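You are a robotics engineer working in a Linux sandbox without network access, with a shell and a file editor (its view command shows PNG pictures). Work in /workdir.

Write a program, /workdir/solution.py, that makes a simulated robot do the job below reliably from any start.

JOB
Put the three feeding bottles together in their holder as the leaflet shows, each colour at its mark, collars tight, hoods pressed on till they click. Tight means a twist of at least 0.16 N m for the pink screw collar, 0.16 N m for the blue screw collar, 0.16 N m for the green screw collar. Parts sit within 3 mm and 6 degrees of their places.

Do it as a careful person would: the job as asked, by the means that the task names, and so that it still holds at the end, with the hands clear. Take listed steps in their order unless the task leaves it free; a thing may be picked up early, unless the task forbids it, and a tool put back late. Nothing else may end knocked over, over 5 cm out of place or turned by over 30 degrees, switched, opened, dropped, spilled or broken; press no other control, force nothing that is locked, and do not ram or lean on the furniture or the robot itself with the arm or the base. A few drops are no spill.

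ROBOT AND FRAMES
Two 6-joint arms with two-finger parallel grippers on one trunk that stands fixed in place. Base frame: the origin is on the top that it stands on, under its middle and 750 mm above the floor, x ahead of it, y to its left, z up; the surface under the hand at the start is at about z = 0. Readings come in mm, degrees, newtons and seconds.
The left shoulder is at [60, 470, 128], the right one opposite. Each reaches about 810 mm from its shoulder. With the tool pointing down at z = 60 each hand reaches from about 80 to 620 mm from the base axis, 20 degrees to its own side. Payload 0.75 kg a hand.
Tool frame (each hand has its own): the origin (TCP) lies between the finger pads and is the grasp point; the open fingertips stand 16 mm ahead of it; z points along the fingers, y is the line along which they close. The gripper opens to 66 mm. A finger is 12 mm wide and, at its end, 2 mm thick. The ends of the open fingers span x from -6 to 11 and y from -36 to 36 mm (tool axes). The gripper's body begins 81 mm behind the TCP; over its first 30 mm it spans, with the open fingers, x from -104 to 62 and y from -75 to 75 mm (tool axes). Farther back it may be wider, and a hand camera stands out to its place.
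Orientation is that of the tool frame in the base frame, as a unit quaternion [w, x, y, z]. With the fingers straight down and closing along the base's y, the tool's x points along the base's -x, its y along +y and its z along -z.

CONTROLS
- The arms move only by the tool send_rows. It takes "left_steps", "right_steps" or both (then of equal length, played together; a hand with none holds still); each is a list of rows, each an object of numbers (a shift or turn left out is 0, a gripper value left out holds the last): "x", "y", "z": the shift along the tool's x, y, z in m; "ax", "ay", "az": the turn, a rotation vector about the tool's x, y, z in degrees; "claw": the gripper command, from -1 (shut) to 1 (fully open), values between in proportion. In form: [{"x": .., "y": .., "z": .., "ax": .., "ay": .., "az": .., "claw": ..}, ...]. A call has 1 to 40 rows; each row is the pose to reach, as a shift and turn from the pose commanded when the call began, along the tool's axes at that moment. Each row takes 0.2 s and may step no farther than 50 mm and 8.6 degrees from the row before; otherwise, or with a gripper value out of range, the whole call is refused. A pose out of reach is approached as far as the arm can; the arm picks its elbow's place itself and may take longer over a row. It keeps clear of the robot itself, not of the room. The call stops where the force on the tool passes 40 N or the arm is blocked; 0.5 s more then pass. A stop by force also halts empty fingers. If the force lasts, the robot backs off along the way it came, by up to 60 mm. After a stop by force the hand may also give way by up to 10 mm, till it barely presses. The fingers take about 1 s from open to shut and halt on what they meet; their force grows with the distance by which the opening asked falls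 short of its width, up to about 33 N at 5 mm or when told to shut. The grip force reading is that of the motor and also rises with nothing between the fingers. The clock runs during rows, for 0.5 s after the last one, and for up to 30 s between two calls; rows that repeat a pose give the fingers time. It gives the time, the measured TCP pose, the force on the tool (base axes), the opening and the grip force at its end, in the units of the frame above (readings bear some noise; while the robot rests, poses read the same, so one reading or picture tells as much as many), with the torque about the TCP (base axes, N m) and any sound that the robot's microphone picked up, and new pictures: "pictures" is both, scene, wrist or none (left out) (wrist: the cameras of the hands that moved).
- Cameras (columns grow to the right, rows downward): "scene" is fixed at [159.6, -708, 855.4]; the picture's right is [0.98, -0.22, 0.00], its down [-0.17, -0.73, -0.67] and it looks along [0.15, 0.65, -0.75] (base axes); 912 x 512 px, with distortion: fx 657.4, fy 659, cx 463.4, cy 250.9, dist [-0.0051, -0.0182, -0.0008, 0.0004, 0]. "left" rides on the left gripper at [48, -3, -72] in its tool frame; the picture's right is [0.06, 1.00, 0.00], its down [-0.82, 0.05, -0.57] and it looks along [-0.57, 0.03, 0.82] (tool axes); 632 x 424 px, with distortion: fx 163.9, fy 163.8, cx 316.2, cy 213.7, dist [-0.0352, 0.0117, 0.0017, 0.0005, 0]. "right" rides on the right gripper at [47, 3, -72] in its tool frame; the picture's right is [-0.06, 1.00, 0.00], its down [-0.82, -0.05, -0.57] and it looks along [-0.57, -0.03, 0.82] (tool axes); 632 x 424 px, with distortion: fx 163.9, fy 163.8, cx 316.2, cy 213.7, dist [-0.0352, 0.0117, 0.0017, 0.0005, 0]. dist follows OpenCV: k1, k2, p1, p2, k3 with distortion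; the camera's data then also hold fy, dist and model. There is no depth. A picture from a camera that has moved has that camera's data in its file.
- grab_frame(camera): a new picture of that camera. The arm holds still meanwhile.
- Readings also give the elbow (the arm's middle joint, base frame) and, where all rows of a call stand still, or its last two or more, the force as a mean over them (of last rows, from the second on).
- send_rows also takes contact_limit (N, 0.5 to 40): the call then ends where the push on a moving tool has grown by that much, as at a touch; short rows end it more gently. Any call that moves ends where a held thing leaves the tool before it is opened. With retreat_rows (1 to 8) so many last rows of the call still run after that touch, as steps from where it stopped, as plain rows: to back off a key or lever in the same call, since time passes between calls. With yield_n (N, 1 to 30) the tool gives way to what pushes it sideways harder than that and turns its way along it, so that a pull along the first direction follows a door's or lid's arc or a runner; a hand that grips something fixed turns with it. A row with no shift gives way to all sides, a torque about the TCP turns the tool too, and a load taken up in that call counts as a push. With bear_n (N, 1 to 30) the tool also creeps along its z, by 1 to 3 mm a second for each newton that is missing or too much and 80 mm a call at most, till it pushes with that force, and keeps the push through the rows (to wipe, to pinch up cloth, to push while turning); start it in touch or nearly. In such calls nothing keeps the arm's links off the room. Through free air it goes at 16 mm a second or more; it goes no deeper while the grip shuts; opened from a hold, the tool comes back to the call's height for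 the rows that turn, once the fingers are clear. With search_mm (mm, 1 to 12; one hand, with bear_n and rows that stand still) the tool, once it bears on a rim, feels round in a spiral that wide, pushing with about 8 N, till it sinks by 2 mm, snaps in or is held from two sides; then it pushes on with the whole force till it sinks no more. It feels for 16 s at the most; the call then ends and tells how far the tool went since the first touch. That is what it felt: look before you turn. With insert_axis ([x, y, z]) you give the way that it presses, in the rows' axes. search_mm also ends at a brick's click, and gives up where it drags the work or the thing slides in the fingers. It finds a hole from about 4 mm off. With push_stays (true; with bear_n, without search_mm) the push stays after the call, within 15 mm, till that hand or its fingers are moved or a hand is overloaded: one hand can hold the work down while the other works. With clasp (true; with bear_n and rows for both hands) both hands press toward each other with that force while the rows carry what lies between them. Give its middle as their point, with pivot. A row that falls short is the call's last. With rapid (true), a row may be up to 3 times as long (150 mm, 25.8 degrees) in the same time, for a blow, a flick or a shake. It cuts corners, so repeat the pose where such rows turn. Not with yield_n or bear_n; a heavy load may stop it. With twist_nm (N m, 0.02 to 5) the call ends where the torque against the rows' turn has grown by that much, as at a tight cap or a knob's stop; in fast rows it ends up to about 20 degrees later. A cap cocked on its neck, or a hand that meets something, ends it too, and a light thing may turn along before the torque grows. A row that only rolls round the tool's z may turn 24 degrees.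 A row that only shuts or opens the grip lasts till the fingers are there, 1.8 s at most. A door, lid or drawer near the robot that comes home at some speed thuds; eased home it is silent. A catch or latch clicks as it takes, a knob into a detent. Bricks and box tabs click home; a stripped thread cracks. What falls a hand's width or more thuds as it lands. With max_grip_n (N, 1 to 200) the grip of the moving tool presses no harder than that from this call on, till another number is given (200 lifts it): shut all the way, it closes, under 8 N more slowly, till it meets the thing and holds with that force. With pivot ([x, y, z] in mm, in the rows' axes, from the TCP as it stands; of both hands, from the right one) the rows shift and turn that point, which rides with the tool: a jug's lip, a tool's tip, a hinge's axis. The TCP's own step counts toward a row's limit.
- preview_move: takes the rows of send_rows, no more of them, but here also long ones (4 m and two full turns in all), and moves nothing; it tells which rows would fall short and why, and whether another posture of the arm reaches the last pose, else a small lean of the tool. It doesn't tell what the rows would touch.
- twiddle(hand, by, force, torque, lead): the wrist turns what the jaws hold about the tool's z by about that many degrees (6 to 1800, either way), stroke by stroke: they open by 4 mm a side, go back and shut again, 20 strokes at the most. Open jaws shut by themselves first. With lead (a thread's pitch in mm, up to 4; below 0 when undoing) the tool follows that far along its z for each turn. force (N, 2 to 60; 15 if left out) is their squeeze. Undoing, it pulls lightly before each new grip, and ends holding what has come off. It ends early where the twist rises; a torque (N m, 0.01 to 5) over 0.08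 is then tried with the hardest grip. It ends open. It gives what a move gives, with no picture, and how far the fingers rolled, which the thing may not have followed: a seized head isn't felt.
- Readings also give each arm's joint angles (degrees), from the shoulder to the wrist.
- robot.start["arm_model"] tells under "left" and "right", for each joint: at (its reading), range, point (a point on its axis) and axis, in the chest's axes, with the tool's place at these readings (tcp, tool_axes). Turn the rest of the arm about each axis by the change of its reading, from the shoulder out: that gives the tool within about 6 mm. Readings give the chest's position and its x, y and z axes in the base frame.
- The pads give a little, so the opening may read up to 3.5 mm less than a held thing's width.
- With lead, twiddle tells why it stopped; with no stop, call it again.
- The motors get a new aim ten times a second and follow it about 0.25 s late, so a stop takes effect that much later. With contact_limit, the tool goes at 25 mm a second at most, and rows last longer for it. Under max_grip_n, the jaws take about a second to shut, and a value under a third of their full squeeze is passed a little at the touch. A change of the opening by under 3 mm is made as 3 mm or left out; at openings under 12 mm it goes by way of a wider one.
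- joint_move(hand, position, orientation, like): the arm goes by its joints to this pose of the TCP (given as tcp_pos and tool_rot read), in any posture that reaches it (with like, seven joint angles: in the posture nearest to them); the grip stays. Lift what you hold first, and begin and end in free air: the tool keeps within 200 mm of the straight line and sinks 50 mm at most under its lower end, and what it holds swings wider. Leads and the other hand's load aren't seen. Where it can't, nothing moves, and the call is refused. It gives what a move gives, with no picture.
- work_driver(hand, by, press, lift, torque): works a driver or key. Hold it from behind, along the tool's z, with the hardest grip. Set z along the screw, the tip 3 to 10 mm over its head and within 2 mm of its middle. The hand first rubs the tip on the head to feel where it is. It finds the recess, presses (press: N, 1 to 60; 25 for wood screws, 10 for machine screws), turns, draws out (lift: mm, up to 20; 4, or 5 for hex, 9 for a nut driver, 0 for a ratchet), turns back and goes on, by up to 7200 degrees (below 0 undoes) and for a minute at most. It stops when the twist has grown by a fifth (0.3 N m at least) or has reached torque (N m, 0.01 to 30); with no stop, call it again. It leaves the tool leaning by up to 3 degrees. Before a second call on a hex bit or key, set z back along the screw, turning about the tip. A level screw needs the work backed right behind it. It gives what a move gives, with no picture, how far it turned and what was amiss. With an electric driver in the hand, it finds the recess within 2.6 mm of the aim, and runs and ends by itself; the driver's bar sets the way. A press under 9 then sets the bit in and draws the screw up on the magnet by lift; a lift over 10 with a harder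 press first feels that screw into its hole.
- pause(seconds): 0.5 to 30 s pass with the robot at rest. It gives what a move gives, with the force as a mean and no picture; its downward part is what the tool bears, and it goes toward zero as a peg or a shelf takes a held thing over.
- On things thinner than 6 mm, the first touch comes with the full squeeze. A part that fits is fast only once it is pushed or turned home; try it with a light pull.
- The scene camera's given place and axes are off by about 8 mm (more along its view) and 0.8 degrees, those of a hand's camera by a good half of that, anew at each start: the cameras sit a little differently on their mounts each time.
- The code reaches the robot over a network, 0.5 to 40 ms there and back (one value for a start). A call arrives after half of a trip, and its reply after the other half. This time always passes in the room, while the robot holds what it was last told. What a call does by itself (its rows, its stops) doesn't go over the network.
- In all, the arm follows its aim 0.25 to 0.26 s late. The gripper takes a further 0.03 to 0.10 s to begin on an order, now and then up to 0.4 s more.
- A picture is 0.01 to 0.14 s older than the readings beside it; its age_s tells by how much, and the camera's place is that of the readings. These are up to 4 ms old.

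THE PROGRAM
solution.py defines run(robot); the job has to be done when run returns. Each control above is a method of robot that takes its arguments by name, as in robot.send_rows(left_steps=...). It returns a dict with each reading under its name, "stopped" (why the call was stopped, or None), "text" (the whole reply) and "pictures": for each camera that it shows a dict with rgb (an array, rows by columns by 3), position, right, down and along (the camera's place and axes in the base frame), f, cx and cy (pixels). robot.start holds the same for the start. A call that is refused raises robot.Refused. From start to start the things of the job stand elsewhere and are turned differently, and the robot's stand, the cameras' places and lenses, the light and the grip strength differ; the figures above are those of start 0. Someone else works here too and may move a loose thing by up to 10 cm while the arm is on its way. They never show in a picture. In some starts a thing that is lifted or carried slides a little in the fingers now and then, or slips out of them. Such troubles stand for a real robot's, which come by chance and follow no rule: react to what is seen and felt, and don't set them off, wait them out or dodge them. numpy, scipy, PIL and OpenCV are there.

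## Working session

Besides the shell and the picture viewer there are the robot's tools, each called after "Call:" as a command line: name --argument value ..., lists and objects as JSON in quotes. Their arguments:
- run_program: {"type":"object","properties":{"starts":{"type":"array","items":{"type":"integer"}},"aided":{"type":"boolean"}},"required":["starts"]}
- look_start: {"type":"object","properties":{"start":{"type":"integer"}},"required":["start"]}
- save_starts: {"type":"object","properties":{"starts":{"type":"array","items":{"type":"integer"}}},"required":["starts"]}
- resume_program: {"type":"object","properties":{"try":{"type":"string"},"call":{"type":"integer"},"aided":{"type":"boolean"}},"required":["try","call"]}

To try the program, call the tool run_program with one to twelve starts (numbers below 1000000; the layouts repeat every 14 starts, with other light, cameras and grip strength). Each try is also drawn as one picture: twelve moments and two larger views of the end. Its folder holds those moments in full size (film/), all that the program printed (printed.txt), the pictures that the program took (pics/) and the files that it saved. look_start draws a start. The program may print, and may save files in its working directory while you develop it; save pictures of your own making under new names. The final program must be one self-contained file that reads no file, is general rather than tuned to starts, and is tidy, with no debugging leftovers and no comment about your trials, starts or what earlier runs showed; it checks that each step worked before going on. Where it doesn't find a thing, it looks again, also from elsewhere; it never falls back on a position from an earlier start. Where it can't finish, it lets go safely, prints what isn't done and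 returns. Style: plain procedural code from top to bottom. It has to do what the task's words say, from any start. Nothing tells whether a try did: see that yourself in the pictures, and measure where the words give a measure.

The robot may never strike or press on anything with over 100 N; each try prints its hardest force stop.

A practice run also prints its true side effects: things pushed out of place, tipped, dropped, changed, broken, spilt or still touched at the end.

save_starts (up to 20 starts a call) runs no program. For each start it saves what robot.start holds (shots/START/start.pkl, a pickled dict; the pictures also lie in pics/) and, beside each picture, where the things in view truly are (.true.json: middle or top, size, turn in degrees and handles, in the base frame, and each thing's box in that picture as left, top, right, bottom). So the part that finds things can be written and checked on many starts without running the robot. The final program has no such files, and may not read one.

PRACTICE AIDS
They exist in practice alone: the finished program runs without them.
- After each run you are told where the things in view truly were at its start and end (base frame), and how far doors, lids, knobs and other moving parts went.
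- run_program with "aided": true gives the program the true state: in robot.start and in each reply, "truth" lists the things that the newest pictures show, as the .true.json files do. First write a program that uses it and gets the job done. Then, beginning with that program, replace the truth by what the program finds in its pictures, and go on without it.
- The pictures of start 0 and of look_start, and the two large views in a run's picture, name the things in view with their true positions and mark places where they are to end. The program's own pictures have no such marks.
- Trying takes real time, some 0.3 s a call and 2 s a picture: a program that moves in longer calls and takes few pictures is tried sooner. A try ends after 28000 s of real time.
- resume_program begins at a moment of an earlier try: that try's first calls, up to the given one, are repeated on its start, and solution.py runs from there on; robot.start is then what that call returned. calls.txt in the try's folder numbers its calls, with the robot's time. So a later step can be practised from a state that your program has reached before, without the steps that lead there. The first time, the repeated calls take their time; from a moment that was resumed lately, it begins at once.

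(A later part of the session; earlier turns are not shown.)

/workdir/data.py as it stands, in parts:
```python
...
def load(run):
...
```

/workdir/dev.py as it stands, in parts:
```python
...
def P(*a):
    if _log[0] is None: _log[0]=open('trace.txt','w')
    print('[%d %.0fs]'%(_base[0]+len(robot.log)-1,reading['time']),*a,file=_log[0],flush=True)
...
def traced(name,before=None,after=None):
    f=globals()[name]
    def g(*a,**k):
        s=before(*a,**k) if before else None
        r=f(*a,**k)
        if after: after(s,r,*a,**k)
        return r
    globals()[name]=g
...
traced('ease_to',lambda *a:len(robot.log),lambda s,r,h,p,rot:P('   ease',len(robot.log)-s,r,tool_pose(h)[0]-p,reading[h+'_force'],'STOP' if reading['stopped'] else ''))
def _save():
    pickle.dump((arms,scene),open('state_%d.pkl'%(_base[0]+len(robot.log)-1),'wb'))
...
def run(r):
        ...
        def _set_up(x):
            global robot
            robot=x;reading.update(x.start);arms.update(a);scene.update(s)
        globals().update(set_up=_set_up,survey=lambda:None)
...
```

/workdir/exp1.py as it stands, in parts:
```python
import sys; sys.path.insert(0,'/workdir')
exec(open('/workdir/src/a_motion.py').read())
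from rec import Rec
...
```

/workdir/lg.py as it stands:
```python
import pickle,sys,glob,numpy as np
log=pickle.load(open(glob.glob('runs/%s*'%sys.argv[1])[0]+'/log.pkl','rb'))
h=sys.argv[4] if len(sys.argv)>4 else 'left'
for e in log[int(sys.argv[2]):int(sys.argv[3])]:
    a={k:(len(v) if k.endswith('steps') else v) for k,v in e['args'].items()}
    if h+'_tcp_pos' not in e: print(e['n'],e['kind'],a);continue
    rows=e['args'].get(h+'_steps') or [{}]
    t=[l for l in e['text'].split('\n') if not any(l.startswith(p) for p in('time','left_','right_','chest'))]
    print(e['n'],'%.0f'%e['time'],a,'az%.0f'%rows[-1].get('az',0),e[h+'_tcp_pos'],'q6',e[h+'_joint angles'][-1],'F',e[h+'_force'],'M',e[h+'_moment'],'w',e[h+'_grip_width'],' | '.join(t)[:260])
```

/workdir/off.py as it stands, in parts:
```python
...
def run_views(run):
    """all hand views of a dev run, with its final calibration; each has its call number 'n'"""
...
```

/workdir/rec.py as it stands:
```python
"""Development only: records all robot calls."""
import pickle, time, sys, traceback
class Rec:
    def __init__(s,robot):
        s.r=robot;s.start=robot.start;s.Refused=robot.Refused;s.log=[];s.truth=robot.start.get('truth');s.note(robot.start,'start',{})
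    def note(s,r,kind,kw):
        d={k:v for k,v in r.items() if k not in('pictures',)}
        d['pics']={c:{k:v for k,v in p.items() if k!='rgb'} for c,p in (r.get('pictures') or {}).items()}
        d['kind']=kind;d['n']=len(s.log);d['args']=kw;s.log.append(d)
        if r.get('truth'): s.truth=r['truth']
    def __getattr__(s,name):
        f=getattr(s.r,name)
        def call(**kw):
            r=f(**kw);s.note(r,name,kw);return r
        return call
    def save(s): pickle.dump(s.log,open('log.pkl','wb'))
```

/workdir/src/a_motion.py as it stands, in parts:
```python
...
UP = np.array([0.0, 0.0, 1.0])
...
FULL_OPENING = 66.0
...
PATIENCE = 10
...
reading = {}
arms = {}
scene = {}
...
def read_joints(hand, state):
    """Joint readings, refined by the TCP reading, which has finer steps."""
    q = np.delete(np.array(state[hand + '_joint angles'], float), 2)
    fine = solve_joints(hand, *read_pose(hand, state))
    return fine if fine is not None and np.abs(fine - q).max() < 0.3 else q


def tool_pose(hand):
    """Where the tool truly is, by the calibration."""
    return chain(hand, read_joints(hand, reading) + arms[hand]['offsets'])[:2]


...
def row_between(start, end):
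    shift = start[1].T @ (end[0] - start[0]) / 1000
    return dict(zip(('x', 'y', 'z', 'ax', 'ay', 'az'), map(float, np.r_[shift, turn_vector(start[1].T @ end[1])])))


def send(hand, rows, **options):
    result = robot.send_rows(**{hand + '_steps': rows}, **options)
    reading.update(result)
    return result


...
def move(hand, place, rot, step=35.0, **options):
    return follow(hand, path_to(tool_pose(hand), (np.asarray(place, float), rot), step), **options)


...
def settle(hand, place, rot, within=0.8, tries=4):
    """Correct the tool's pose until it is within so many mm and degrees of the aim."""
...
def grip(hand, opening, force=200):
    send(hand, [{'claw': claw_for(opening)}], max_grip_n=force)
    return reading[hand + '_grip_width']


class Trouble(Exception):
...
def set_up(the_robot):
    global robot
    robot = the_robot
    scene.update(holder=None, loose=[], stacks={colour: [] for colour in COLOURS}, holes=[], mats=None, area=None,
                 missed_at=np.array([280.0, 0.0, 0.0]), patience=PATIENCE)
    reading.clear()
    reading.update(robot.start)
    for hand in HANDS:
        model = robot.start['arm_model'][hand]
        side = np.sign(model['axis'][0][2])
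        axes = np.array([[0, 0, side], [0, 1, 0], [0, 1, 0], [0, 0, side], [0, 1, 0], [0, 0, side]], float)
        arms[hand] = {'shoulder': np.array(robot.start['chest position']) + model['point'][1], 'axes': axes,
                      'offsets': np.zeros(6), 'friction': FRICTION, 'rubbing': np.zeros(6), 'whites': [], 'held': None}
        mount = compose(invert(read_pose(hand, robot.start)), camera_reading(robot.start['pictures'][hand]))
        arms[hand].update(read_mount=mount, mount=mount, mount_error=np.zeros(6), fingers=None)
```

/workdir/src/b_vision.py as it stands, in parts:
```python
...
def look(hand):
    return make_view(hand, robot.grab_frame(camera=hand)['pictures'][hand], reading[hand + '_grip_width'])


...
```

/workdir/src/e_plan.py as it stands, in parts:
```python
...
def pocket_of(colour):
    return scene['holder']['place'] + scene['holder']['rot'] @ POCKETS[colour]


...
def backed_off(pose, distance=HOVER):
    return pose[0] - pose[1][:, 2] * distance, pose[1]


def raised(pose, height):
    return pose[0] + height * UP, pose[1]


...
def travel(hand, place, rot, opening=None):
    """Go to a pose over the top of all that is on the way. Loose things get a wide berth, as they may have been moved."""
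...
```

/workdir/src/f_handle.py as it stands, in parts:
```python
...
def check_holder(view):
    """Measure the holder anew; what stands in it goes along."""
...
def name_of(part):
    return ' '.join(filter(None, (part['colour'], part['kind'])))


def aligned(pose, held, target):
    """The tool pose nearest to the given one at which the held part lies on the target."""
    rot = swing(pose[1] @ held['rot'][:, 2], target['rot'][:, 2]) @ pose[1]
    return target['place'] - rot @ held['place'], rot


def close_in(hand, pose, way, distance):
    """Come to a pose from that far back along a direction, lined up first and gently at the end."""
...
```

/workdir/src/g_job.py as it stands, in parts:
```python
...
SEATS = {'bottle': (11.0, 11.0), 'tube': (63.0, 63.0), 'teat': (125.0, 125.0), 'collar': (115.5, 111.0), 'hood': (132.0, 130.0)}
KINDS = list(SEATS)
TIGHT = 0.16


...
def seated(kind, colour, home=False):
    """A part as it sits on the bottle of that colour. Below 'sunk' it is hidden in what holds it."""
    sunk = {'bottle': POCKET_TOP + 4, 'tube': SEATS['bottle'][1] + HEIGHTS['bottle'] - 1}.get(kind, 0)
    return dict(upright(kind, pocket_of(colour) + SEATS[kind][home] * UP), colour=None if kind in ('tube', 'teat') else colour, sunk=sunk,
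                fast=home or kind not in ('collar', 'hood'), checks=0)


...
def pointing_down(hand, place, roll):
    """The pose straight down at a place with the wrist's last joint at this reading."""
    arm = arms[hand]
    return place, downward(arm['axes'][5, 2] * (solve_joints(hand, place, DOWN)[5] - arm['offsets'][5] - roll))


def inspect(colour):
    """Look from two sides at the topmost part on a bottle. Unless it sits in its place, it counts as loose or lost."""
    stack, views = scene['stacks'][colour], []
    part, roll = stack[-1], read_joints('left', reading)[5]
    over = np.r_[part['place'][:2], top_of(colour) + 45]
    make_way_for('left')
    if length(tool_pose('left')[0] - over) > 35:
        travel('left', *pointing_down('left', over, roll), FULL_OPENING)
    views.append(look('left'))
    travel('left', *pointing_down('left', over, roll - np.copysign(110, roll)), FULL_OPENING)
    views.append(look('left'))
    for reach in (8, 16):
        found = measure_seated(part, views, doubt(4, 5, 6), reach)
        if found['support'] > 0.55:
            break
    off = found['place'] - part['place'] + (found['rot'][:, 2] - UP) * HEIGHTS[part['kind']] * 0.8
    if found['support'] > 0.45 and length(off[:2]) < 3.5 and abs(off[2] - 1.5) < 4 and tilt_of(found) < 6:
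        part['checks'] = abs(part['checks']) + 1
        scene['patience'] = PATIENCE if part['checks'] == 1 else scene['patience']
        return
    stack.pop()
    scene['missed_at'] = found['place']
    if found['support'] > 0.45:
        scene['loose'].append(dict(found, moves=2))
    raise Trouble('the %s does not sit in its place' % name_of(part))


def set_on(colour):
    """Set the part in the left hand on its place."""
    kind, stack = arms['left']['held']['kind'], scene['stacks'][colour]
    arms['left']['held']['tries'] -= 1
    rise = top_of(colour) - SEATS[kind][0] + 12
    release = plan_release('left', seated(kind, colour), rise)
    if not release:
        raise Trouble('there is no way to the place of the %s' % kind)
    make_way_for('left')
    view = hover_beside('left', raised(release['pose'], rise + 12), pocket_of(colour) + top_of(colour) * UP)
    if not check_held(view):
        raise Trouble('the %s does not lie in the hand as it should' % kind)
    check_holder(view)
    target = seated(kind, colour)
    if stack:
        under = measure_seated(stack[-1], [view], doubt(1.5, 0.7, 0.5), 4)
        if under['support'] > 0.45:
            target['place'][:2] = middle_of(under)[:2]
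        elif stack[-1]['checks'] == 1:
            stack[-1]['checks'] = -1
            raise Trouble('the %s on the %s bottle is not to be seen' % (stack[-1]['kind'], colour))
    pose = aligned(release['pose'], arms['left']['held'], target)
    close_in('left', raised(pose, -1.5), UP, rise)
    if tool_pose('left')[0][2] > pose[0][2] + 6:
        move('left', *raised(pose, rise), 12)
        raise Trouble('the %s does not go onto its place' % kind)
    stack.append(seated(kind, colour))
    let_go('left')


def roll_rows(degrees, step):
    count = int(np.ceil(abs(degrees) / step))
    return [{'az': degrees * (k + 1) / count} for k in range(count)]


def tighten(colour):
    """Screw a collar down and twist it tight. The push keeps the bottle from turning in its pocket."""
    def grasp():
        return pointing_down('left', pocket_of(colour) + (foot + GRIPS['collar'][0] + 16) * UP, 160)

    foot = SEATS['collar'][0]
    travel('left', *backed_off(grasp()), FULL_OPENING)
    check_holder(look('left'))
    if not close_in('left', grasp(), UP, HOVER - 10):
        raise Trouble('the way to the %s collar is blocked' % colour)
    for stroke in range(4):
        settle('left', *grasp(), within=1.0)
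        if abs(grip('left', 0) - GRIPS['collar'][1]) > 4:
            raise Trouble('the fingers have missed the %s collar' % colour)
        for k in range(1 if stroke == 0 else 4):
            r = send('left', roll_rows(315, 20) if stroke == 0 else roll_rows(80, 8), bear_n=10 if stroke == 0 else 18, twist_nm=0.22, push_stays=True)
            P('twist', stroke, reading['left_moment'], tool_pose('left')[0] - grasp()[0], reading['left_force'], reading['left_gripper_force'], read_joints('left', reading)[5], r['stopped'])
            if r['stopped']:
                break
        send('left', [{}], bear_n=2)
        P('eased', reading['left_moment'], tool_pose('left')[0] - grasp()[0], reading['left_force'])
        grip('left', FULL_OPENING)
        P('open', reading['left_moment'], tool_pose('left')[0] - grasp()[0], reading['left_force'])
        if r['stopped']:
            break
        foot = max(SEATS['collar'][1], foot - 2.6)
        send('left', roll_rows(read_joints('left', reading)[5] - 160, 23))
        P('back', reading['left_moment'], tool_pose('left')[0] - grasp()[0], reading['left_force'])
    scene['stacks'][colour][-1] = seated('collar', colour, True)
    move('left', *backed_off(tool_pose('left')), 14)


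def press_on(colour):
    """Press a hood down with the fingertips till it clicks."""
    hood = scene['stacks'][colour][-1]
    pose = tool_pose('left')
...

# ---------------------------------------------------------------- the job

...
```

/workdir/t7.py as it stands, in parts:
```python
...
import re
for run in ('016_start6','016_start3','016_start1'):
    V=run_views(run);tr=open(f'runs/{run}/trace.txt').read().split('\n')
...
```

View /workdir/view/s.png

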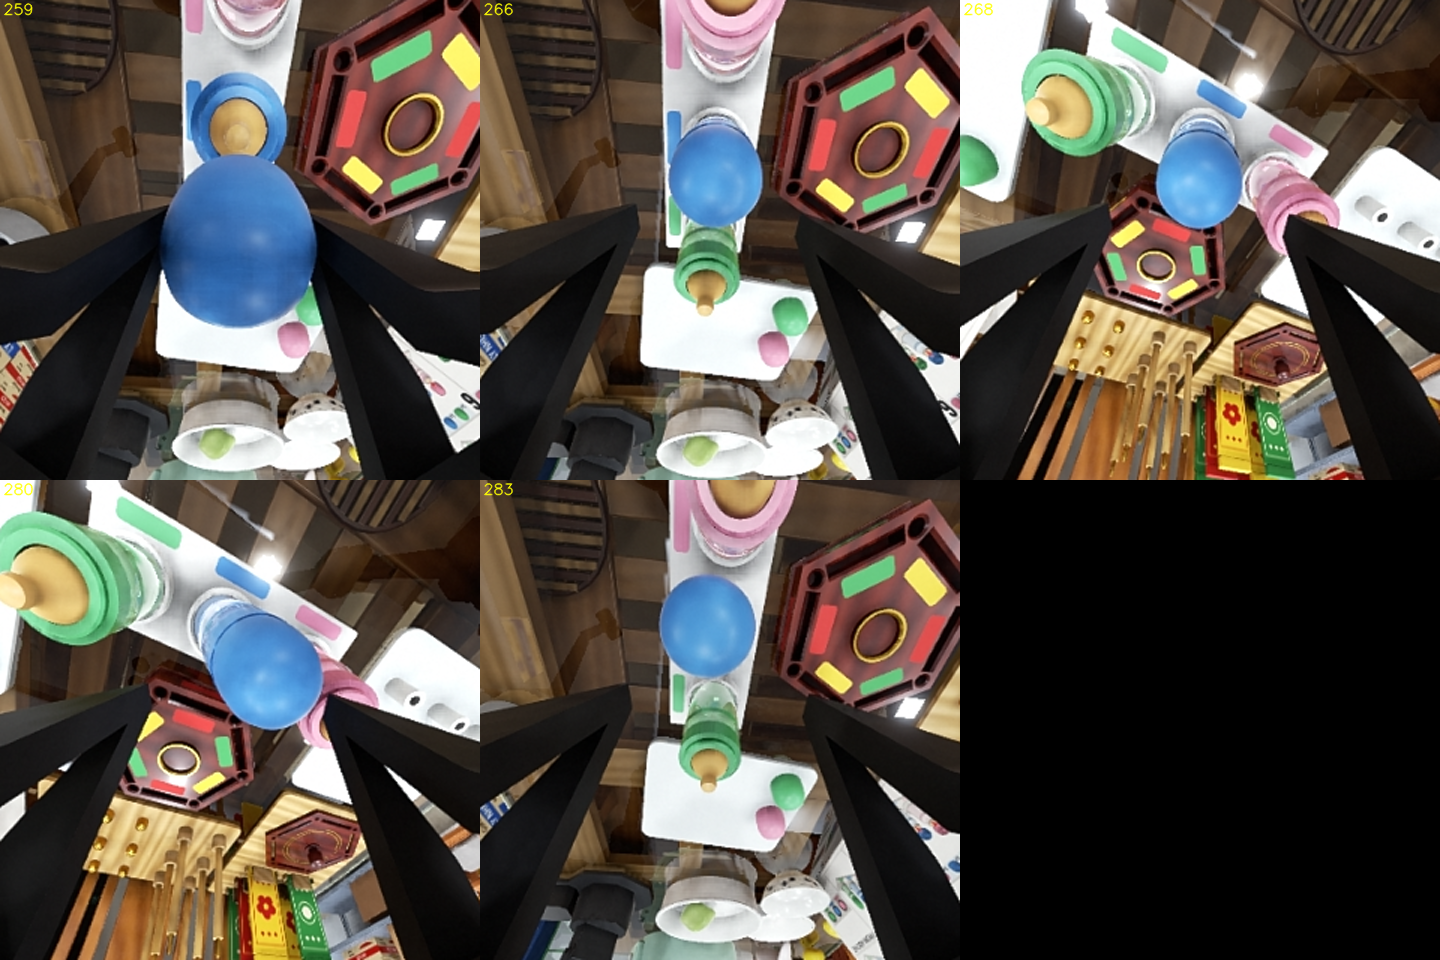

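```bash
cd /workdir && python3 - <<'EOF'
import pickle,glob,collections
for r in ('016_start1','016_start3','016_start6','017_start6'):
    log=pickle.load(open(f'runs/{r}/log.pkl','rb'))
    print(r,[(e['n'],l) for e in log for l in e.get('text','').split('\n') if 'heard' in l], set(k for e in log for k in e if not k.startswith(('left','right'))))
s=open('src/g_job.py').read()
old=s[s.index("def roll_rows"):s.index("# ---------------------------------------------------------------- the job")]
new='''def roll_rows(degrees, step):
    count = int(np.ceil(abs(degrees) / step))
    return [{'az': degrees * (k + 1) / count} for k in range(count)]


def at_collar(colour, foot):
    """The pose for taking a collar whose foot is at that height, with the wrist wound back."""
    return pointing_down('left', pocket_of(colour) + (foot + GRIPS['collar'][0] + 16) * UP, WOUND_BACK)


def ease_off():
    """Take the left hand's push off the way it came."""
    send('left', [{}] * 6, bear_n=2)


def tighten(colour):
    """Screw a collar down till it has twice withstood the twist. The push keeps the bottle from turning in its pocket."""
    stack, (foot, home), proofs = scene['stacks'][colour], SEATS['collar'], 0
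    travel('left', *backed_off(at_collar(colour, foot)), FULL_OPENING)
    check_holder(look('left'))
    if not close_in('left', at_collar(colour, foot), UP, HOVER - 10):
        raise Trouble('the way to the %s collar is blocked' % colour)
    for stroke, push in enumerate((10, 18, 18, 20, 23, 26)):
        if stroke:
            send('left', roll_rows(read_joints('left', reading)[5] - WOUND_BACK, 23))
        settle('left', *at_collar(colour, max(home, foot - 2.6 * stroke)), within=1.2)
        if abs(grip('left', 0) - GRIPS['collar'][1]) > 4:
            grip('left', FULL_OPENING)
            raise Trouble('the fingers have missed the %s collar' % colour)
        rows = [{}] * 4 + (roll_rows(315, 20) if stroke == 0 else roll_rows(315, 9) if stroke == 1 else roll_rows(120, 5))
        stopped = send('left', rows, bear_n=push, twist_nm=PROOF)['stopped']
        proofs += bool(stopped) and 'torque' in stopped
        ease_off()
        grip('left', FULL_OPENING)
        if proofs == 2:
            stack[-1] = dict(seated('collar', colour, True), seen_loose=stack[-1].get('seen_loose', stack[-1]['seen']))
            break
    move('left', *backed_off(tool_pose('left')), 14)
    if proofs < 2:
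        raise Trouble('the %s collar does not get tight' % colour)


def press_on(colour):
    """Press a hood down with the fingertips, harder and harder, till it clicks."""
    stack, rot = scene['stacks'][colour], pointing_down('left', pocket_of(colour) + 200 * UP, 0)[1]
    pose = stack[-1]['place'] + (HEIGHTS['hood'] + 18) * UP - rot @ [PAD[0], 0, 0], rot
    travel('left', *raised(pose, 22), 14)
    close_in('left', pose, UP, 20)
    clicks, shift = scene['clicks'], np.zeros(3)
    for push in (4, 9, 14, 19, 25, 31):
        now = tool_pose('left')
        back = np.clip((pose[0] - now[0]) * [1, 1, 0], -2, 2)
        send('left', [row_between(now, (now[0] + back, now[1]))] * 7, bear_n=push, push_stays=True)
        shift += back
        if scene['clicks'] > clicks:
            break
    send('left', [row_between(pose, (pose[0] - shift * k / 4, rot)) for k in (1, 2, 3, 4, 4, 4)], bear_n=2)
    send('left', [{'z': -0.01 * k} for k in (1, 2, 3, 4)])
    if scene['clicks'] == clicks and not stack[-1]['clicked']:
        stack[-1]['checks'] = -1
        raise Trouble('the %s hood has not clicked' % colour)
    stack[-1] = seated('hood', colour, True)


'''
s=s.replace(old,new)
s=s.replace("TIGHT = 0.16\n","# The twist (N m) that proves a collar tight, and the wrist's reading at the beginning of a stroke.\nPROOF, WOUND_BACK = 0.19, 160.0\n")
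s=s.replace("""        part['checks'] = abs(part['checks']) + 1
""","""        part.update(checks=abs(part['checks']) + 1, seen=found['place'][2])
        if part['seen'] > part.get('seen_loose', np.inf) - 2:
            part['fast'] = False
            raise Trouble('the %s has not gone down its thread' % name_of(part))
""")
s=s.replace("""    pose = aligned(release['pose'], arms['left']['held'], target)
    close_in('left', raised(pose, -1.5), UP, rise)""","""    pose, clicks = aligned(release['pose'], arms['left']['held'], target), scene['clicks']
    close_in('left', raised(pose, -1.5), UP, rise)""")
s=s.replace("""    stack.append(seated(kind, colour))
    let_go""","""    stack.append(dict(seated(kind, colour), clicked=scene['clicks'] > clicks))
    let_go""")
open('src/g_job.py','w').write(s)
s=open('src/a_motion.py').read()
s=s.replace("""    reading.update(result)
    return result""","""    reading.update(result)
    scene['clicks'] += any(line.startswith('heard') and ('snap' in line or 'click' in line) for line in result['text'].splitlines())
    return result""")
s=s.replace("patience=PATIENCE)","patience=PATIENCE, clicks=0)")
open('src/a_motion.py','w').write(s)
s=open('dev.py').read()
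s=s.replace("def _save():","""traced('send',None,lambda s,r,h,rows,**o:('bear_n' in o or 'heard' in r['text']) and P('     bear',o.get('bear_n'),tool_pose(h)[0],reading[h+'_force'],'Mz',reading[h+'_moment'][2],'q6 %.0f'%read_joints(h,reading)[5],(r['stopped'] or '')[:60],[l for l in r['text'].split('\\n') if 'heard' in l] or ''))
def _save():""")
s=s.replace("arms.update(a);scene.update(s)","arms.update(a);scene.update(clicks=0);scene.update(s)")
open('dev.py','w').write(s)
EOF
rm -f resume.txt; python3 -c "exec(open('dev.py').read())"
```

```text
016_start1 [] {'taken', 'stopped in row 4 (left hand)', 'chest position', 'time', 'arm_model', 'chest axes', 'kind', 'stopped in row 3 (left hand)', 'stopped', 'truth', 'stopped in row 9 (left hand)', 'text', 'pics', 'n', 'args'}
016_start3 [] {'taken', 'stopped in row 4 (left hand)', 'chest position', 'time', 'arm_model', 'chest axes', 'kind', 'stopped in row 3 (left hand)', 'stopped', 'truth', 'stopped in row 13 (left hand)', 'text', 'pics', 'n', 'args'}
016_start6 [] {'taken', 'stopped in row 4 (left hand)', 'chest position', 'time', 'arm_model', 'chest axes', 'kind', 'stopped in row 5 (left hand)', 'stopped in row 3 (left hand)', 'stopped', 'truth', 'text', 'pics', 'n', 'args'}
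017_start6 [(276, 'heard: snap')] {'taken', 'stopped in row 6 (left hand)', 'stopped in row 4 (left hand)', 'heard', 'chest position', 'time', 'arm_model', 'chest axes', 'kind', 'stopped in row 5 (left hand)', 'stopped in row 3 (left hand)', 'stopped', 'truth', 'stopped in row 7 (left hand)', 'text', 'pics', 'n', 'args'}
```

Call:
run_program --starts '[0,2,5,8,11]' --aided true

```text
start 0: the program ran to its end; ended at 1433 s after 836 calls; force stops 0; side effects: bb hood2 is still touched; picture: runs/018_start0/film.png
truly, at the start (base frame, mm): bottle holder middle [240.0, 117.0, 17.0], turned 71.0 degrees; pink feeding bottle middle [354.0, 406.0, 64.0], turned -89.0 degrees; air vent tube middle [296.0, 353.0, 45.0], turned 175.0 degrees; rubber teat middle [188.0, -80.0, 28.0], turned -19.0 degrees; blue feeding bottle middle [355.0, 331.0, 64.0], turned -89.0 degrees; air vent tube middle [217.0, 499.0, 45.0], turned -38.0 degrees; rubber teat middle [215.0, -147.0, 28.0], turned -91.0 degrees; green feeding bottle middle [353.0, 481.0, 64.0], turned -89.0 degrees; air vent tube middle [226.0, 303.0, 45.0], turned 56.0 degrees; rubber teat middle [232.0, -211.0, 28.0], turned -179.0 degrees; pink screw collar middle [296.0, -224.0, 21.0], turned -91.0 degrees; pink teat hood middle [388.0, -152.0, 29.0], turned -91.0 degrees; blue screw collar middle [300.0, -74.0, 21.0], turned -91.0 degrees; blue teat hood middle [386.0, -227.0, 29.0], turned -91.0 degrees; green screw collar middle [315.0, -151.0, 21.0], turned -2.0 degrees; green teat hood middle [390.0, -77.0, 29.0], turned -91.0 degrees
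truly, at the end (base frame, mm): bottle holder middle [240.0, 117.0, 17.0], turned 71.0 degrees; pink feeding bottle middle [208.0, 40.0, 67.0], turned 109.0 degrees; air vent tube middle [208.0, 40.0, 100.0], turned 73.0 degrees; blue feeding bottle middle [234.0, 118.0, 67.0], turned 156.0 degrees; green feeding bottle middle [261.0, 196.0, 67.0], turned 145.0 degrees; rubber teat middle [261.0, 197.0, 145.0], turned -170.0 degrees; pink screw collar middle [208.0, 40.0, 124.0], turned 118.0 degrees; pink teat hood middle [208.0, 40.0, 152.0], turned -147.0 degrees; blue screw collar middle [234.0, 118.0, 124.0], turned 44.0 degrees; blue teat hood middle [234.0, 118.0, 152.0], turned 174.0 degrees; green screw collar middle [261.0, 196.0, 124.0], turned -146.0 degrees; green teat hood middle [268.0, -272.0, 247.0], turned 154.0 degrees; bottle drying board middle [294.0, 405.0, 23.0], turned -89.0 degrees; teat drying board middle [300.0, -147.0, 4.0], turned -92.0 degrees; lantern base middle [439.0, 111.0, 20.0], turned -93.0 degrees; rice bowl middle [480.0, -390.0, 32.0], turned -90.0 degrees
the tube has slipped out of the left hand
the tube is not where it was
the right hand was stopped in row 5 (right hand): the held thing left the tool; the commanded pose is now the measured one
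the fingers have missed the teat
the blue hood does not sit in its place
the pink hood does not sit in its place
things have moved round the pink hood
the way to the pink hood is blocked
the way to the pink hood is blocked
there is no free spot for the hood
there is no free spot for the hood
there is no free spot for the hood
there is no free spot for the hood
there is no free spot for the hood
there is no free spot for the hood
there is no free spot for the hood
there is no free spot for the hood
there is no free spot for the hood
there is no free spot for the hood
sim 1432 real 2069 cpu 162 calls 837 mem 184

start 2: the program ran to its end; ended at 1229 s after 747 calls; force stops 0; side effects: none; picture: runs/018_start2/film.png
truly, at the start (base frame, mm): bottle holder middle [256.0, 164.0, 17.0], turned -85.0 degrees; pink feeding bottle middle [362.0, 451.0, 64.0], turned -91.0 degrees; air vent tube middle [265.0, 412.0, 45.0], turned -173.0 degrees; rubber teat middle [231.0, -7.0, 28.0], turned -20.0 degrees; blue feeding bottle middle [361.0, 377.0, 64.0], turned -91.0 degrees; air vent tube middle [189.0, 410.0, 45.0], turned 168.0 degrees; rubber teat middle [208.0, -85.0, 28.0], turned 44.0 degrees; green feeding bottle middle [364.0, 526.0, 64.0], turned -91.0 degrees; air vent tube middle [239.0, 309.0, 19.0], turned 100.0 degrees; rubber teat middle [206.0, -220.0, 25.0], turned -67.0 degrees; pink screw collar middle [315.0, -170.0, 21.0], turned -90.0 degrees; pink teat hood middle [405.0, -95.0, 29.0], turned -90.0 degrees; blue screw collar middle [315.0, -20.0, 21.0], turned -90.0 degrees; blue teat hood middle [405.0, -170.0, 29.0], turned -90.0 degrees; green screw collar middle [315.0, -95.0, 21.0], turned -90.0 degrees;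 green teat hood middle [405.0, -20.0, 29.0], turned -90.0 degrees
truly, at the end (base frame, mm): bottle holder middle [256.0, 164.0, 17.0], turned -85.0 degrees; pink feeding bottle middle [256.0, 245.0, 67.0], turned 120.0 degrees; blue feeding bottle middle [263.0, 164.0, 67.0], turned 177.0 degrees; green feeding bottle middle [270.0, 82.0, 67.0], turned 155.0 degrees; pink screw collar middle [256.0, 245.0, 124.0], turned 54.0 degrees; pink teat hood middle [256.0, 245.0, 152.0], turned -47.0 degrees; blue screw collar middle [263.0, 164.0, 124.0], turned 75.0 degrees; blue teat hood middle [263.0, 164.0, 152.0], turned -114.0 degrees; green screw collar middle [270.0, 82.0, 124.0], turned 25.0 degrees; green teat hood middle [270.0, 82.0, 152.0], turned -113.0 degrees; lantern base middle [437.0, 191.0, 20.0], turned -91.0 degrees; teat drying board middle [320.0, -95.0, 4.0], turned -90.0 degrees; bottle drying board middle [302.0, 453.0, 23.0], turned -91.0 degrees; rice bowl middle [480.0, -340.0, 32.0], turned -90.0 degrees; chayote middle [280.0, -500.0, 34.0], turned -130.0 degrees; white basket middle [310.0, -480.0, 28.0], turned -90.0 degrees
sim 1229 real 1763 cpu 100 calls 748 mem 184

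start 5: the program ran to its end; ended at 1003 s after 579 calls; force stops 0; side effects: bb hood0 is still touched; picture: runs/018_start5/film.png
truly, at the start (base frame, mm): bottle holder middle [215.0, 156.0, 17.0], turned -39.0 degrees; pink feeding bottle middle [370.0, 445.0, 64.0], turned -90.0 degrees; air vent tube middle [203.0, 511.0, 45.0], turned -100.0 degrees; rubber teat middle [216.0, -23.0, 28.0], turned 151.0 degrees; blue feeding bottle middle [370.0, 370.0, 64.0], turned -90.0 degrees; air vent tube middle [250.0, 445.0, 45.0], turned -90.0 degrees; rubber teat middle [232.0, -95.0, 28.0], turned -90.0 degrees; green feeding bottle middle [370.0, 520.0, 64.0], turned -90.0 degrees; air vent tube middle [234.0, 374.0, 45.0], turned 30.0 degrees; rubber teat middle [224.0, -205.0, 28.0], turned -53.0 degrees; pink screw collar middle [315.0, -170.0, 21.0], turned -90.0 degrees; pink teat hood middle [405.0, -95.0, 29.0], turned -90.0 degrees; blue screw collar middle [302.0, -11.0, 21.0], turned 4.0 degrees; blue teat hood middle [405.0, -170.0, 29.0], turned -90.0 degrees; green screw collar middle [326.0, -89.0, 21.0], turned 179.0 degrees; green teat hood middle [405.0, -20.0, 29.0], turned -90.0 degrees
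truly, at the end (base frame, mm): bottle holder middle [215.0, 156.0, 17.0], turned -39.0 degrees; pink feeding bottle middle [155.0, 212.0, 67.0], turned -170.0 degrees; rubber teat middle [156.0, 213.0, 145.0], turned 128.0 degrees; blue feeding bottle middle [219.0, 160.0, 67.0], turned -161.0 degrees; air vent tube middle [156.0, 213.0, 100.0], turned -170.0 degrees; rubber teat middle [219.0, 160.0, 145.0], turned -58.0 degrees; green feeding bottle middle [283.0, 109.0, 67.0], turned -78.0 degrees; rubber teat middle [283.0, 109.0, 145.0], turned -47.0 degrees; pink screw collar middle [155.0, 212.0, 124.0], turned 88.0 degrees; pink teat hood middle [266.0, -277.0, 244.0], turned 167.0 degrees; blue screw collar middle [219.0, 160.0, 124.0], turned 165.0 degrees; blue teat hood middle [409.0, -172.0, 29.0], turned -90.0 degrees; green screw collar middle [283.0, 109.0, 124.0], turned -6.0 degrees; green teat hood middle [409.0, -22.0, 29.0], turned -90.0 degrees; lantern base middle [445.0, 175.0, 20.0], turned -90.0 degrees; bottle drying board middle [310.0, 445.0, 23.0], turned -90.0 degrees
the fingers have missed the teat
there is no free spot for the hood
there is no free spot for the hood
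there is no free spot for the hood
there is no free spot for the hood
there is no free spot for the hood
there is no free spot for the hood
there is no free spot for the hood
there is no free spot for the hood
there is no free spot for the hood
there is no free spot for the hood
sim 1003 real 1510 cpu 149 calls 580 mem 183

start 8: the program ran to its end; ended at 1511 s after 886 calls; force stops 0; side effects: none; picture: runs/018_start8/film.png
truly, at the start (base frame, mm): bottle holder middle [259.0, 171.0, 17.0], turned -88.0 degrees; pink feeding bottle middle [359.0, 442.0, 64.0], turned -91.0 degrees; air vent tube middle [262.0, 515.0, 45.0], turned -139.0 degrees; rubber teat middle [246.0, 2.0, 28.0], turned -17.0 degrees; blue feeding bottle middle [358.0, 367.0, 64.0], turned -91.0 degrees; air vent tube middle [239.0, 444.0, 45.0], turned -91.0 degrees; rubber teat middle [177.0, -29.0, 24.0], turned 138.0 degrees; green feeding bottle middle [376.0, 535.0, 64.0], turned -117.0 degrees; air vent tube middle [291.0, 347.0, 45.0], turned 135.0 degrees; rubber teat middle [218.0, -147.0, 28.0], turned -32.0 degrees; pink screw collar middle [302.0, -187.0, 21.0], turned 97.0 degrees; pink teat hood middle [405.0, -95.0, 29.0], turned -90.0 degrees; blue screw collar middle [315.0, -20.0, 21.0], turned -90.0 degrees; blue teat hood middle [405.0, -170.0, 29.0], turned -90.0 degrees; green screw collar middle [336.0, -111.0, 21.0], turned -176.0 degrees; green teat hood middle [405.0, -20.0, 29.0], turned -90.0 degrees
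truly, at the end (base frame, mm): bottle holder middle [261.0, 168.0, 17.0], turned -87.0 degrees; pink feeding bottle middle [263.0, 250.0, 67.0], turned -157.0 degrees; blue feeding bottle middle [267.0, 168.0, 67.0], turned 178.0 degrees; air vent tube middle [264.0, 249.0, 100.0], turned -147.0 degrees; green feeding bottle middle [271.0, 86.0, 67.0], turned 169.0 degrees; pink screw collar middle [263.0, 250.0, 124.0], turned -48.0 degrees; pink teat hood middle [263.0, 250.0, 152.0], turned -90.0 degrees; blue screw collar middle [267.0, 168.0, 124.0], turned 73.0 degrees; blue teat hood middle [267.0, 168.0, 152.0], turned -103.0 degrees; green screw collar middle [271.0, 86.0, 124.0], turned -16.0 degrees; green teat hood middle [271.0, 86.0, 152.0], turned -137.0 degrees; bottle drying board middle [299.0, 443.0, 23.0], turned -91.0 degrees; teat drying board middle [320.0, -95.0, 4.0], turned -90.0 degrees; lantern base middle [445.0, 175.0, 20.0], turned -90.0 degrees; chayote middle [280.0, -500.0, 34.0], turned -130.0 degrees; rice bowl middle [480.0, -340.0, 32.0], turned -90.0 degrees
the teat is not where it was
the fingers have missed the teat
the green hood does not sit in its place
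the green hood does not sit in its place
sim 1511 real 2125 cpu 134 calls 887 mem 183

start 11: the program ran to its end; ended at 406 s after 262 calls; force stops 0; side effects: none; picture: runs/018_start11/film.png
truly, at the start (base frame, mm): bottle holder middle [239.0, 192.0, 17.0], turned -90.0 degrees; pink feeding bottle middle [338.0, 448.0, 64.0], turned -77.0 degrees; air vent tube middle [207.0, 464.0, 19.0], turned 166.0 degrees; rubber teat middle [232.0, -17.0, 28.0], turned 14.0 degrees; blue feeding bottle middle [370.0, 370.0, 64.0], turned -90.0 degrees; air vent tube middle [248.0, 488.0, 45.0], turned -151.0 degrees; rubber teat middle [187.0, -106.0, 28.0], turned -85.0 degrees; green feeding bottle middle [370.0, 520.0, 64.0], turned -90.0 degrees; air vent tube middle [156.0, 350.0, 13.0], turned 59.0 degrees; rubber teat middle [224.0, -169.0, 28.0], turned 167.0 degrees; pink screw collar middle [306.0, -191.0, 21.0], turned 82.0 degrees; pink teat hood middle [383.0, -125.0, 29.0], turned -94.0 degrees; blue screw collar middle [298.0, -44.0, 21.0], turned -94.0 degrees; blue teat hood middle [378.0, -200.0, 29.0], turned -94.0 degrees; green screw collar middle [293.0, -119.0, 21.0], turned -94.0 degrees; green teat hood middle [388.0, -50.0, 29.0], turned -94.0 degrees
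truly, at the end (base frame, mm): bottle holder middle [239.0, 192.0, 17.0], turned -90.0 degrees; pink feeding bottle middle [244.0, 274.0, 67.0], turned -168.0 degrees; air vent tube middle [207.0, 464.0, 19.0], turned 164.0 degrees; rubber teat middle [232.0, -17.0, 28.0], turned 14.0 degrees; blue feeding bottle middle [245.0, 191.0, 67.0], turned -172.0 degrees; air vent tube middle [245.0, 274.0, 100.0], turned 169.0 degrees; rubber teat middle [187.0, -106.0, 28.0], turned -85.0 degrees; green feeding bottle middle [244.0, 110.0, 67.0], turned -147.0 degrees; air vent tube middle [156.0, 350.0, 13.0], turned 59.0 degrees; rubber teat middle [224.0, -169.0, 28.0], turned 167.0 degrees; pink screw collar middle [306.0, -191.0, 21.0], turned 82.0 degrees; pink teat hood middle [383.0, -125.0, 29.0], turned -94.0 degrees; blue teat hood middle [378.0, -200.0, 29.0], turned -94.0 degrees; green screw collar middle [293.0, -119.0, 21.0], turned -94.0 degrees; green teat hood middle [388.0, -50.0, 29.0], turned -94.0 degrees; teat drying board middle [298.0, -120.0, 4.0], turned -94.0 degrees
the way to the tube is blocked
the way to the tube is blocked
the way to the tube is blocked
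the way to the tube is blocked
the way to the tube is blocked
the way to the tube is blocked
the way to the tube is blocked
the way to the tube is blocked
the way to the tube is blocked
the way to the tube is blocked
sim 406 real 539 cpu 91 calls 263 mem 184
```

```bash
cd /workdir
cat > tr.sh <<'EOF'
#!/bin/bash
# tr.sh RUN pattern before after [maxcount]
grep -v "   found" runs/$1/trace.txt | grep -m${5:-1} -B$3 -A$4 "$2" | cut -c1-175
EOF
chmod +x tr.sh; ./tr.sh 018_start11 "TROUBLE" 8 14; echo; ./tr.sh 018_start0 "TROUBLE" 7 5 4
```

```text
[129 254s]    ease 1 True [ 0.1  1.4 -1.8] [0.2, 0.0, 2.2] 
[131 257s]    ease 1 True [0.3 0.1 3.1] [-0.7, 0.6, 1.0] STOP
[136 263s]    seated tube 2 [0.2 0.8 2.2 0.  0.3 0. ] s0.72/1.00 TRUE [245, 274, 100] t0 y169
[136 263s] TAKE left tube [160.2 351.4  14. ] t75.3 s0.84/1.00 a36 h0.5 tries2 TRUE [156, 350, 13] t76 y59
[139 269s]    look [-0.8 -0.9 -1.  -0.2  0.5  0.1] tube [159.4 350.5  13. ] t74.8 s0.86/1.00 ERR [ 3.4  0.5 -0. ] t75/76
[141 272s]    ease 1 True [-2.8 -1.2  4.2] [-1.4, -0.8, 4.1] 
[145 275s]    settle 4 [-2.6 -0.8  4. ] [-0.1  0.2  0.2]
[146 276s]    ease 1 False [-7.7 -3.2 11. ] [-2.4, -2.0, 4.5] 
[146 276s] TROUBLE the way to the tube is blocked
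[149 280s] TAKE left tube [159.4 350.5  13. ] t74.8 s0.86/1.00 a36 h0.5 tries2 TRUE [156, 350, 13] t76 y59
[151 282s]    look [-0.5  0.   0.2 -0.   0.   0. ] tube [158.9 350.5  13.2] t74.8 s0.87/1.00 ERR [2.9 0.5 0.2] t75/76
[153 285s]    ease 1 True [-1.9 -1.8  4.4] [-1.3, -0.4, 2.4] 
[157 288s]    settle 4 [-2.  -1.6  3.5] [0.4 0.1 0.2]
[158 289s]    ease 1 False [-7.1 -3.9 10.6] [0.0, -0.8, 3.7] 
[158 289s] TROUBLE the way to the tube is blocked
[161 292s] TAKE left tube [158.9 350.5  13.2] t74.8 s0.87/1.00 a36 h0.5 tries2 TRUE [156, 350, 13] t76 y59
[163 295s]    look [ 0.2 -0.2  0.2  0.  -0.   0.1] tube [159.1 350.3  13.3] t74.8 s0.87/1.00 ERR [3.1 0.3 0.3] t75/76
[166 300s]    ease 1 True [-1.9 -0.9  3.8] [-2.7, -2.4, 3.2] 
[170 303s]    settle 4 [-1.7 -0.4  3.5] [ 0.1 -0.1  0. ]
[171 303s]    ease 1 False [-6.7 -2.9 10.6] [-2.8, -2.8, 4.8] 
[171 303s] TROUBLE the way to the tube is blocked
[174 307s] TAKE left tube [159.1 350.3  13.3] t74.8 s0.87/1.00 a36 h0.5 tries2 TRUE [156, 350, 13] t76 y59
[176 309s]    look [ 0.   0.  -0.4 -0.  -0.  -0.1] tube [159.1 350.3  13. ] t74.9 s0.88/1.00 ERR [ 3.1  0.3 -0. ] t75/76

[161 306s]    look [ 0.3  0.3 -1.6 -0.5 -0.1  0. ] tube [215.5 497.6  45. ] t0.2 s0.70/1.00 ERR [-1.5 -1.4  0. ] t0/0
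[163 310s]    ease 1 True [ 0.1 -0.5  0.6] [0.8, -1.0, 2.0] 
[164 311s]    ease 1 True [-1.   0.5 -0.1] [-0.5, -0.4, 2.7] 
[165 312s]    grip 14.9 12.6
[167 314s]    held [-1.4  0.2 -0.  -0.3 -0.3 -0. ] s0.86/0.60 ERR [-1.5 -1.8 -1.3] t1/1 w14.9
[167 314s] SET green
[168 316s]      bear None [219.6 494.7 225.7] [-0.7, 0.6, -2.4] Mz 0.01 q6 -54 stopped in row 5 (left hand): the held thing left the tool;  ['heard: thud']
[168 316s] TROUBLE the tube has slipped out of the left hand
[170 318s] SEARCH [('tube', None)] [219.7 494.3 225.7]
[176 332s] TAKE left tube [192.8 521.3  17.8] t70.5 s0.81/1.00 a75 h6.4 tries0 TRUE [195, 523, 17] t68 y128
[178 340s]    look [ 0.6  1.2 -0.7 -1.   1.6  0.4] tube [193.4 522.6  17.2] t68.7 s0.85/1.00 ERR [-1.6 -0.4  0.2] t69/68
[180 344s]    ease 1 True [-1.3 -0.3 -0.1] [0.4, -0.1, 2.7] 
[182 346s]    ease 1 True [-0.4 -0.5  0.1] [1.1, 0.9, 3.0] 
[183 348s]    grip 8.9 21.1
[185 350s]    held [ -4.8  -0.   14.3  -0.3 -16.9  -1. ] s0.55/0.85 ERR [ -1.3   2.6 -11.3] t86/114 w8.9
[185 350s] ASIDE left
[189 362s]    held [-0.5  0.3  1.2  0.  -0.2 -0.5] s0.51/0.83 ERR [ -3.1  -0.8 -12.3] t75/105 w8.9
[191 366s]    ease 1 True [-0.2 -0.3  0.7] [0.9, 0.2, 2.8] 
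[192 367s]    ease 1 True [-1.   0.   0.2] [1.0, 1.6, 4.9] 
[195 370s] TROUBLE the tube is not where it was
[198 374s] TAKE left tube [322.1 405.9  20.2] t76.0 s0.67/0.95 a42 h0.7 tries2 TRUE [325, 407, 21] t76 y-63
[201 378s]    look [ 0.9  1.5  2.2 -0.7  0.3  0.3] tube [323.1 407.4  22.4] t75.2 s0.87/1.00 ERR [-1.9  0.4  1.4] t75/76
[203 382s]    ease 1 True [-0.1 -0.5  0.8] [0.8, -0.2, 2.3] 
[204 383s]    ease 1 True [-0.7  0.8 -0.2] [1.3, -0.9, 1.9] 
[205 385s]    grip 14.6 13.2
--
[243 444s] TAKE right teat [ 214.5 -146.7   26.9] t0.2 s0.87/1.00 a0 h0.4 tries0 TRUE [215, -147, 28] t0 y-91
[247 451s]    look [-0.6  1.3  0.9 -0.1 -0.4 -0. ] teat [ 213.9 -145.4   27.8] t0.1 s0.87/1.00 ERR [-1.1  1.6 -0.2] t0/0
[250 456s]    ease 1 True [-0.2 -0.4  0.4] [0.3, 0.6, 3.1] 
[251 457s]    ease 1 True [-1.  -1.8 -1.6] [0.2, -0.7, 2.5] 
[254 461s]    grip 26.2 11.9
[256 463s]    held [ 0.  -0.   2.3 -0.1  0.6  0. ] s0.79/0.74 ERR [-0.3  2.7 -0.9] t1/0 w25.1
[256 463s] ASIDE right
[259 469s] TROUBLE the right hand was stopped in row 5 (right hand): the held thing left the tool; the commanded pose is now the measured one
[262 473s] SEARCH [('teat', None)] [217.4 -49.4  73.9]
[269 488s] TAKE left teat [215.4 -53.4  29.1] t2.8 s0.80/1.00 a6 h0.5 tries2 TRUE [216, -54, 28] t0 y-79
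[273 502s]    look [-0.2 -1.6 -1.6 -1.2 -2.6  0. ] teat [215.2 -54.9  27.5] t0.2 s0.85/1.00 ERR [-0.8 -0.9 -0.5] t0/0
[276 507s]    ease 1 True [0.  0.1 4. ] [0.4, -0.4, 2.1] 
[279 511s]    ease 1 True [ 0.  -1.2 -0.3] [-0.1, -1.5, 2.8] 
[282 515s]    grip 34.3 8.6
[283 515s] TROUBLE the fingers have missed the teat
[286 519s] TAKE left teat [215.2 -54.9  27.5] t0.2 s0.85/1.00 a6 h0.4 tries2 TRUE [217, -55, 28] t0 y-76
[290 522s]    look [ 0.8 -0.6  0.   0.2  0.1 -0. ] teat [216.1 -55.6  27.6] t0.0 s0.85/1.00 ERR [-0.9 -0.6 -0.4] t0/0
[293 526s]    settle 3 [-0.1 -0.5 -1.3] [-0.1 -0.2  0.1]
[294 529s]    ease 1 True [ 0.2 -0.5  1.3] [0.4, -1.7, 2.3] 
[296 532s]    ease 1 True [-0.6  1.2 -1.4] [0.0, 1.0, 1.5] 
```

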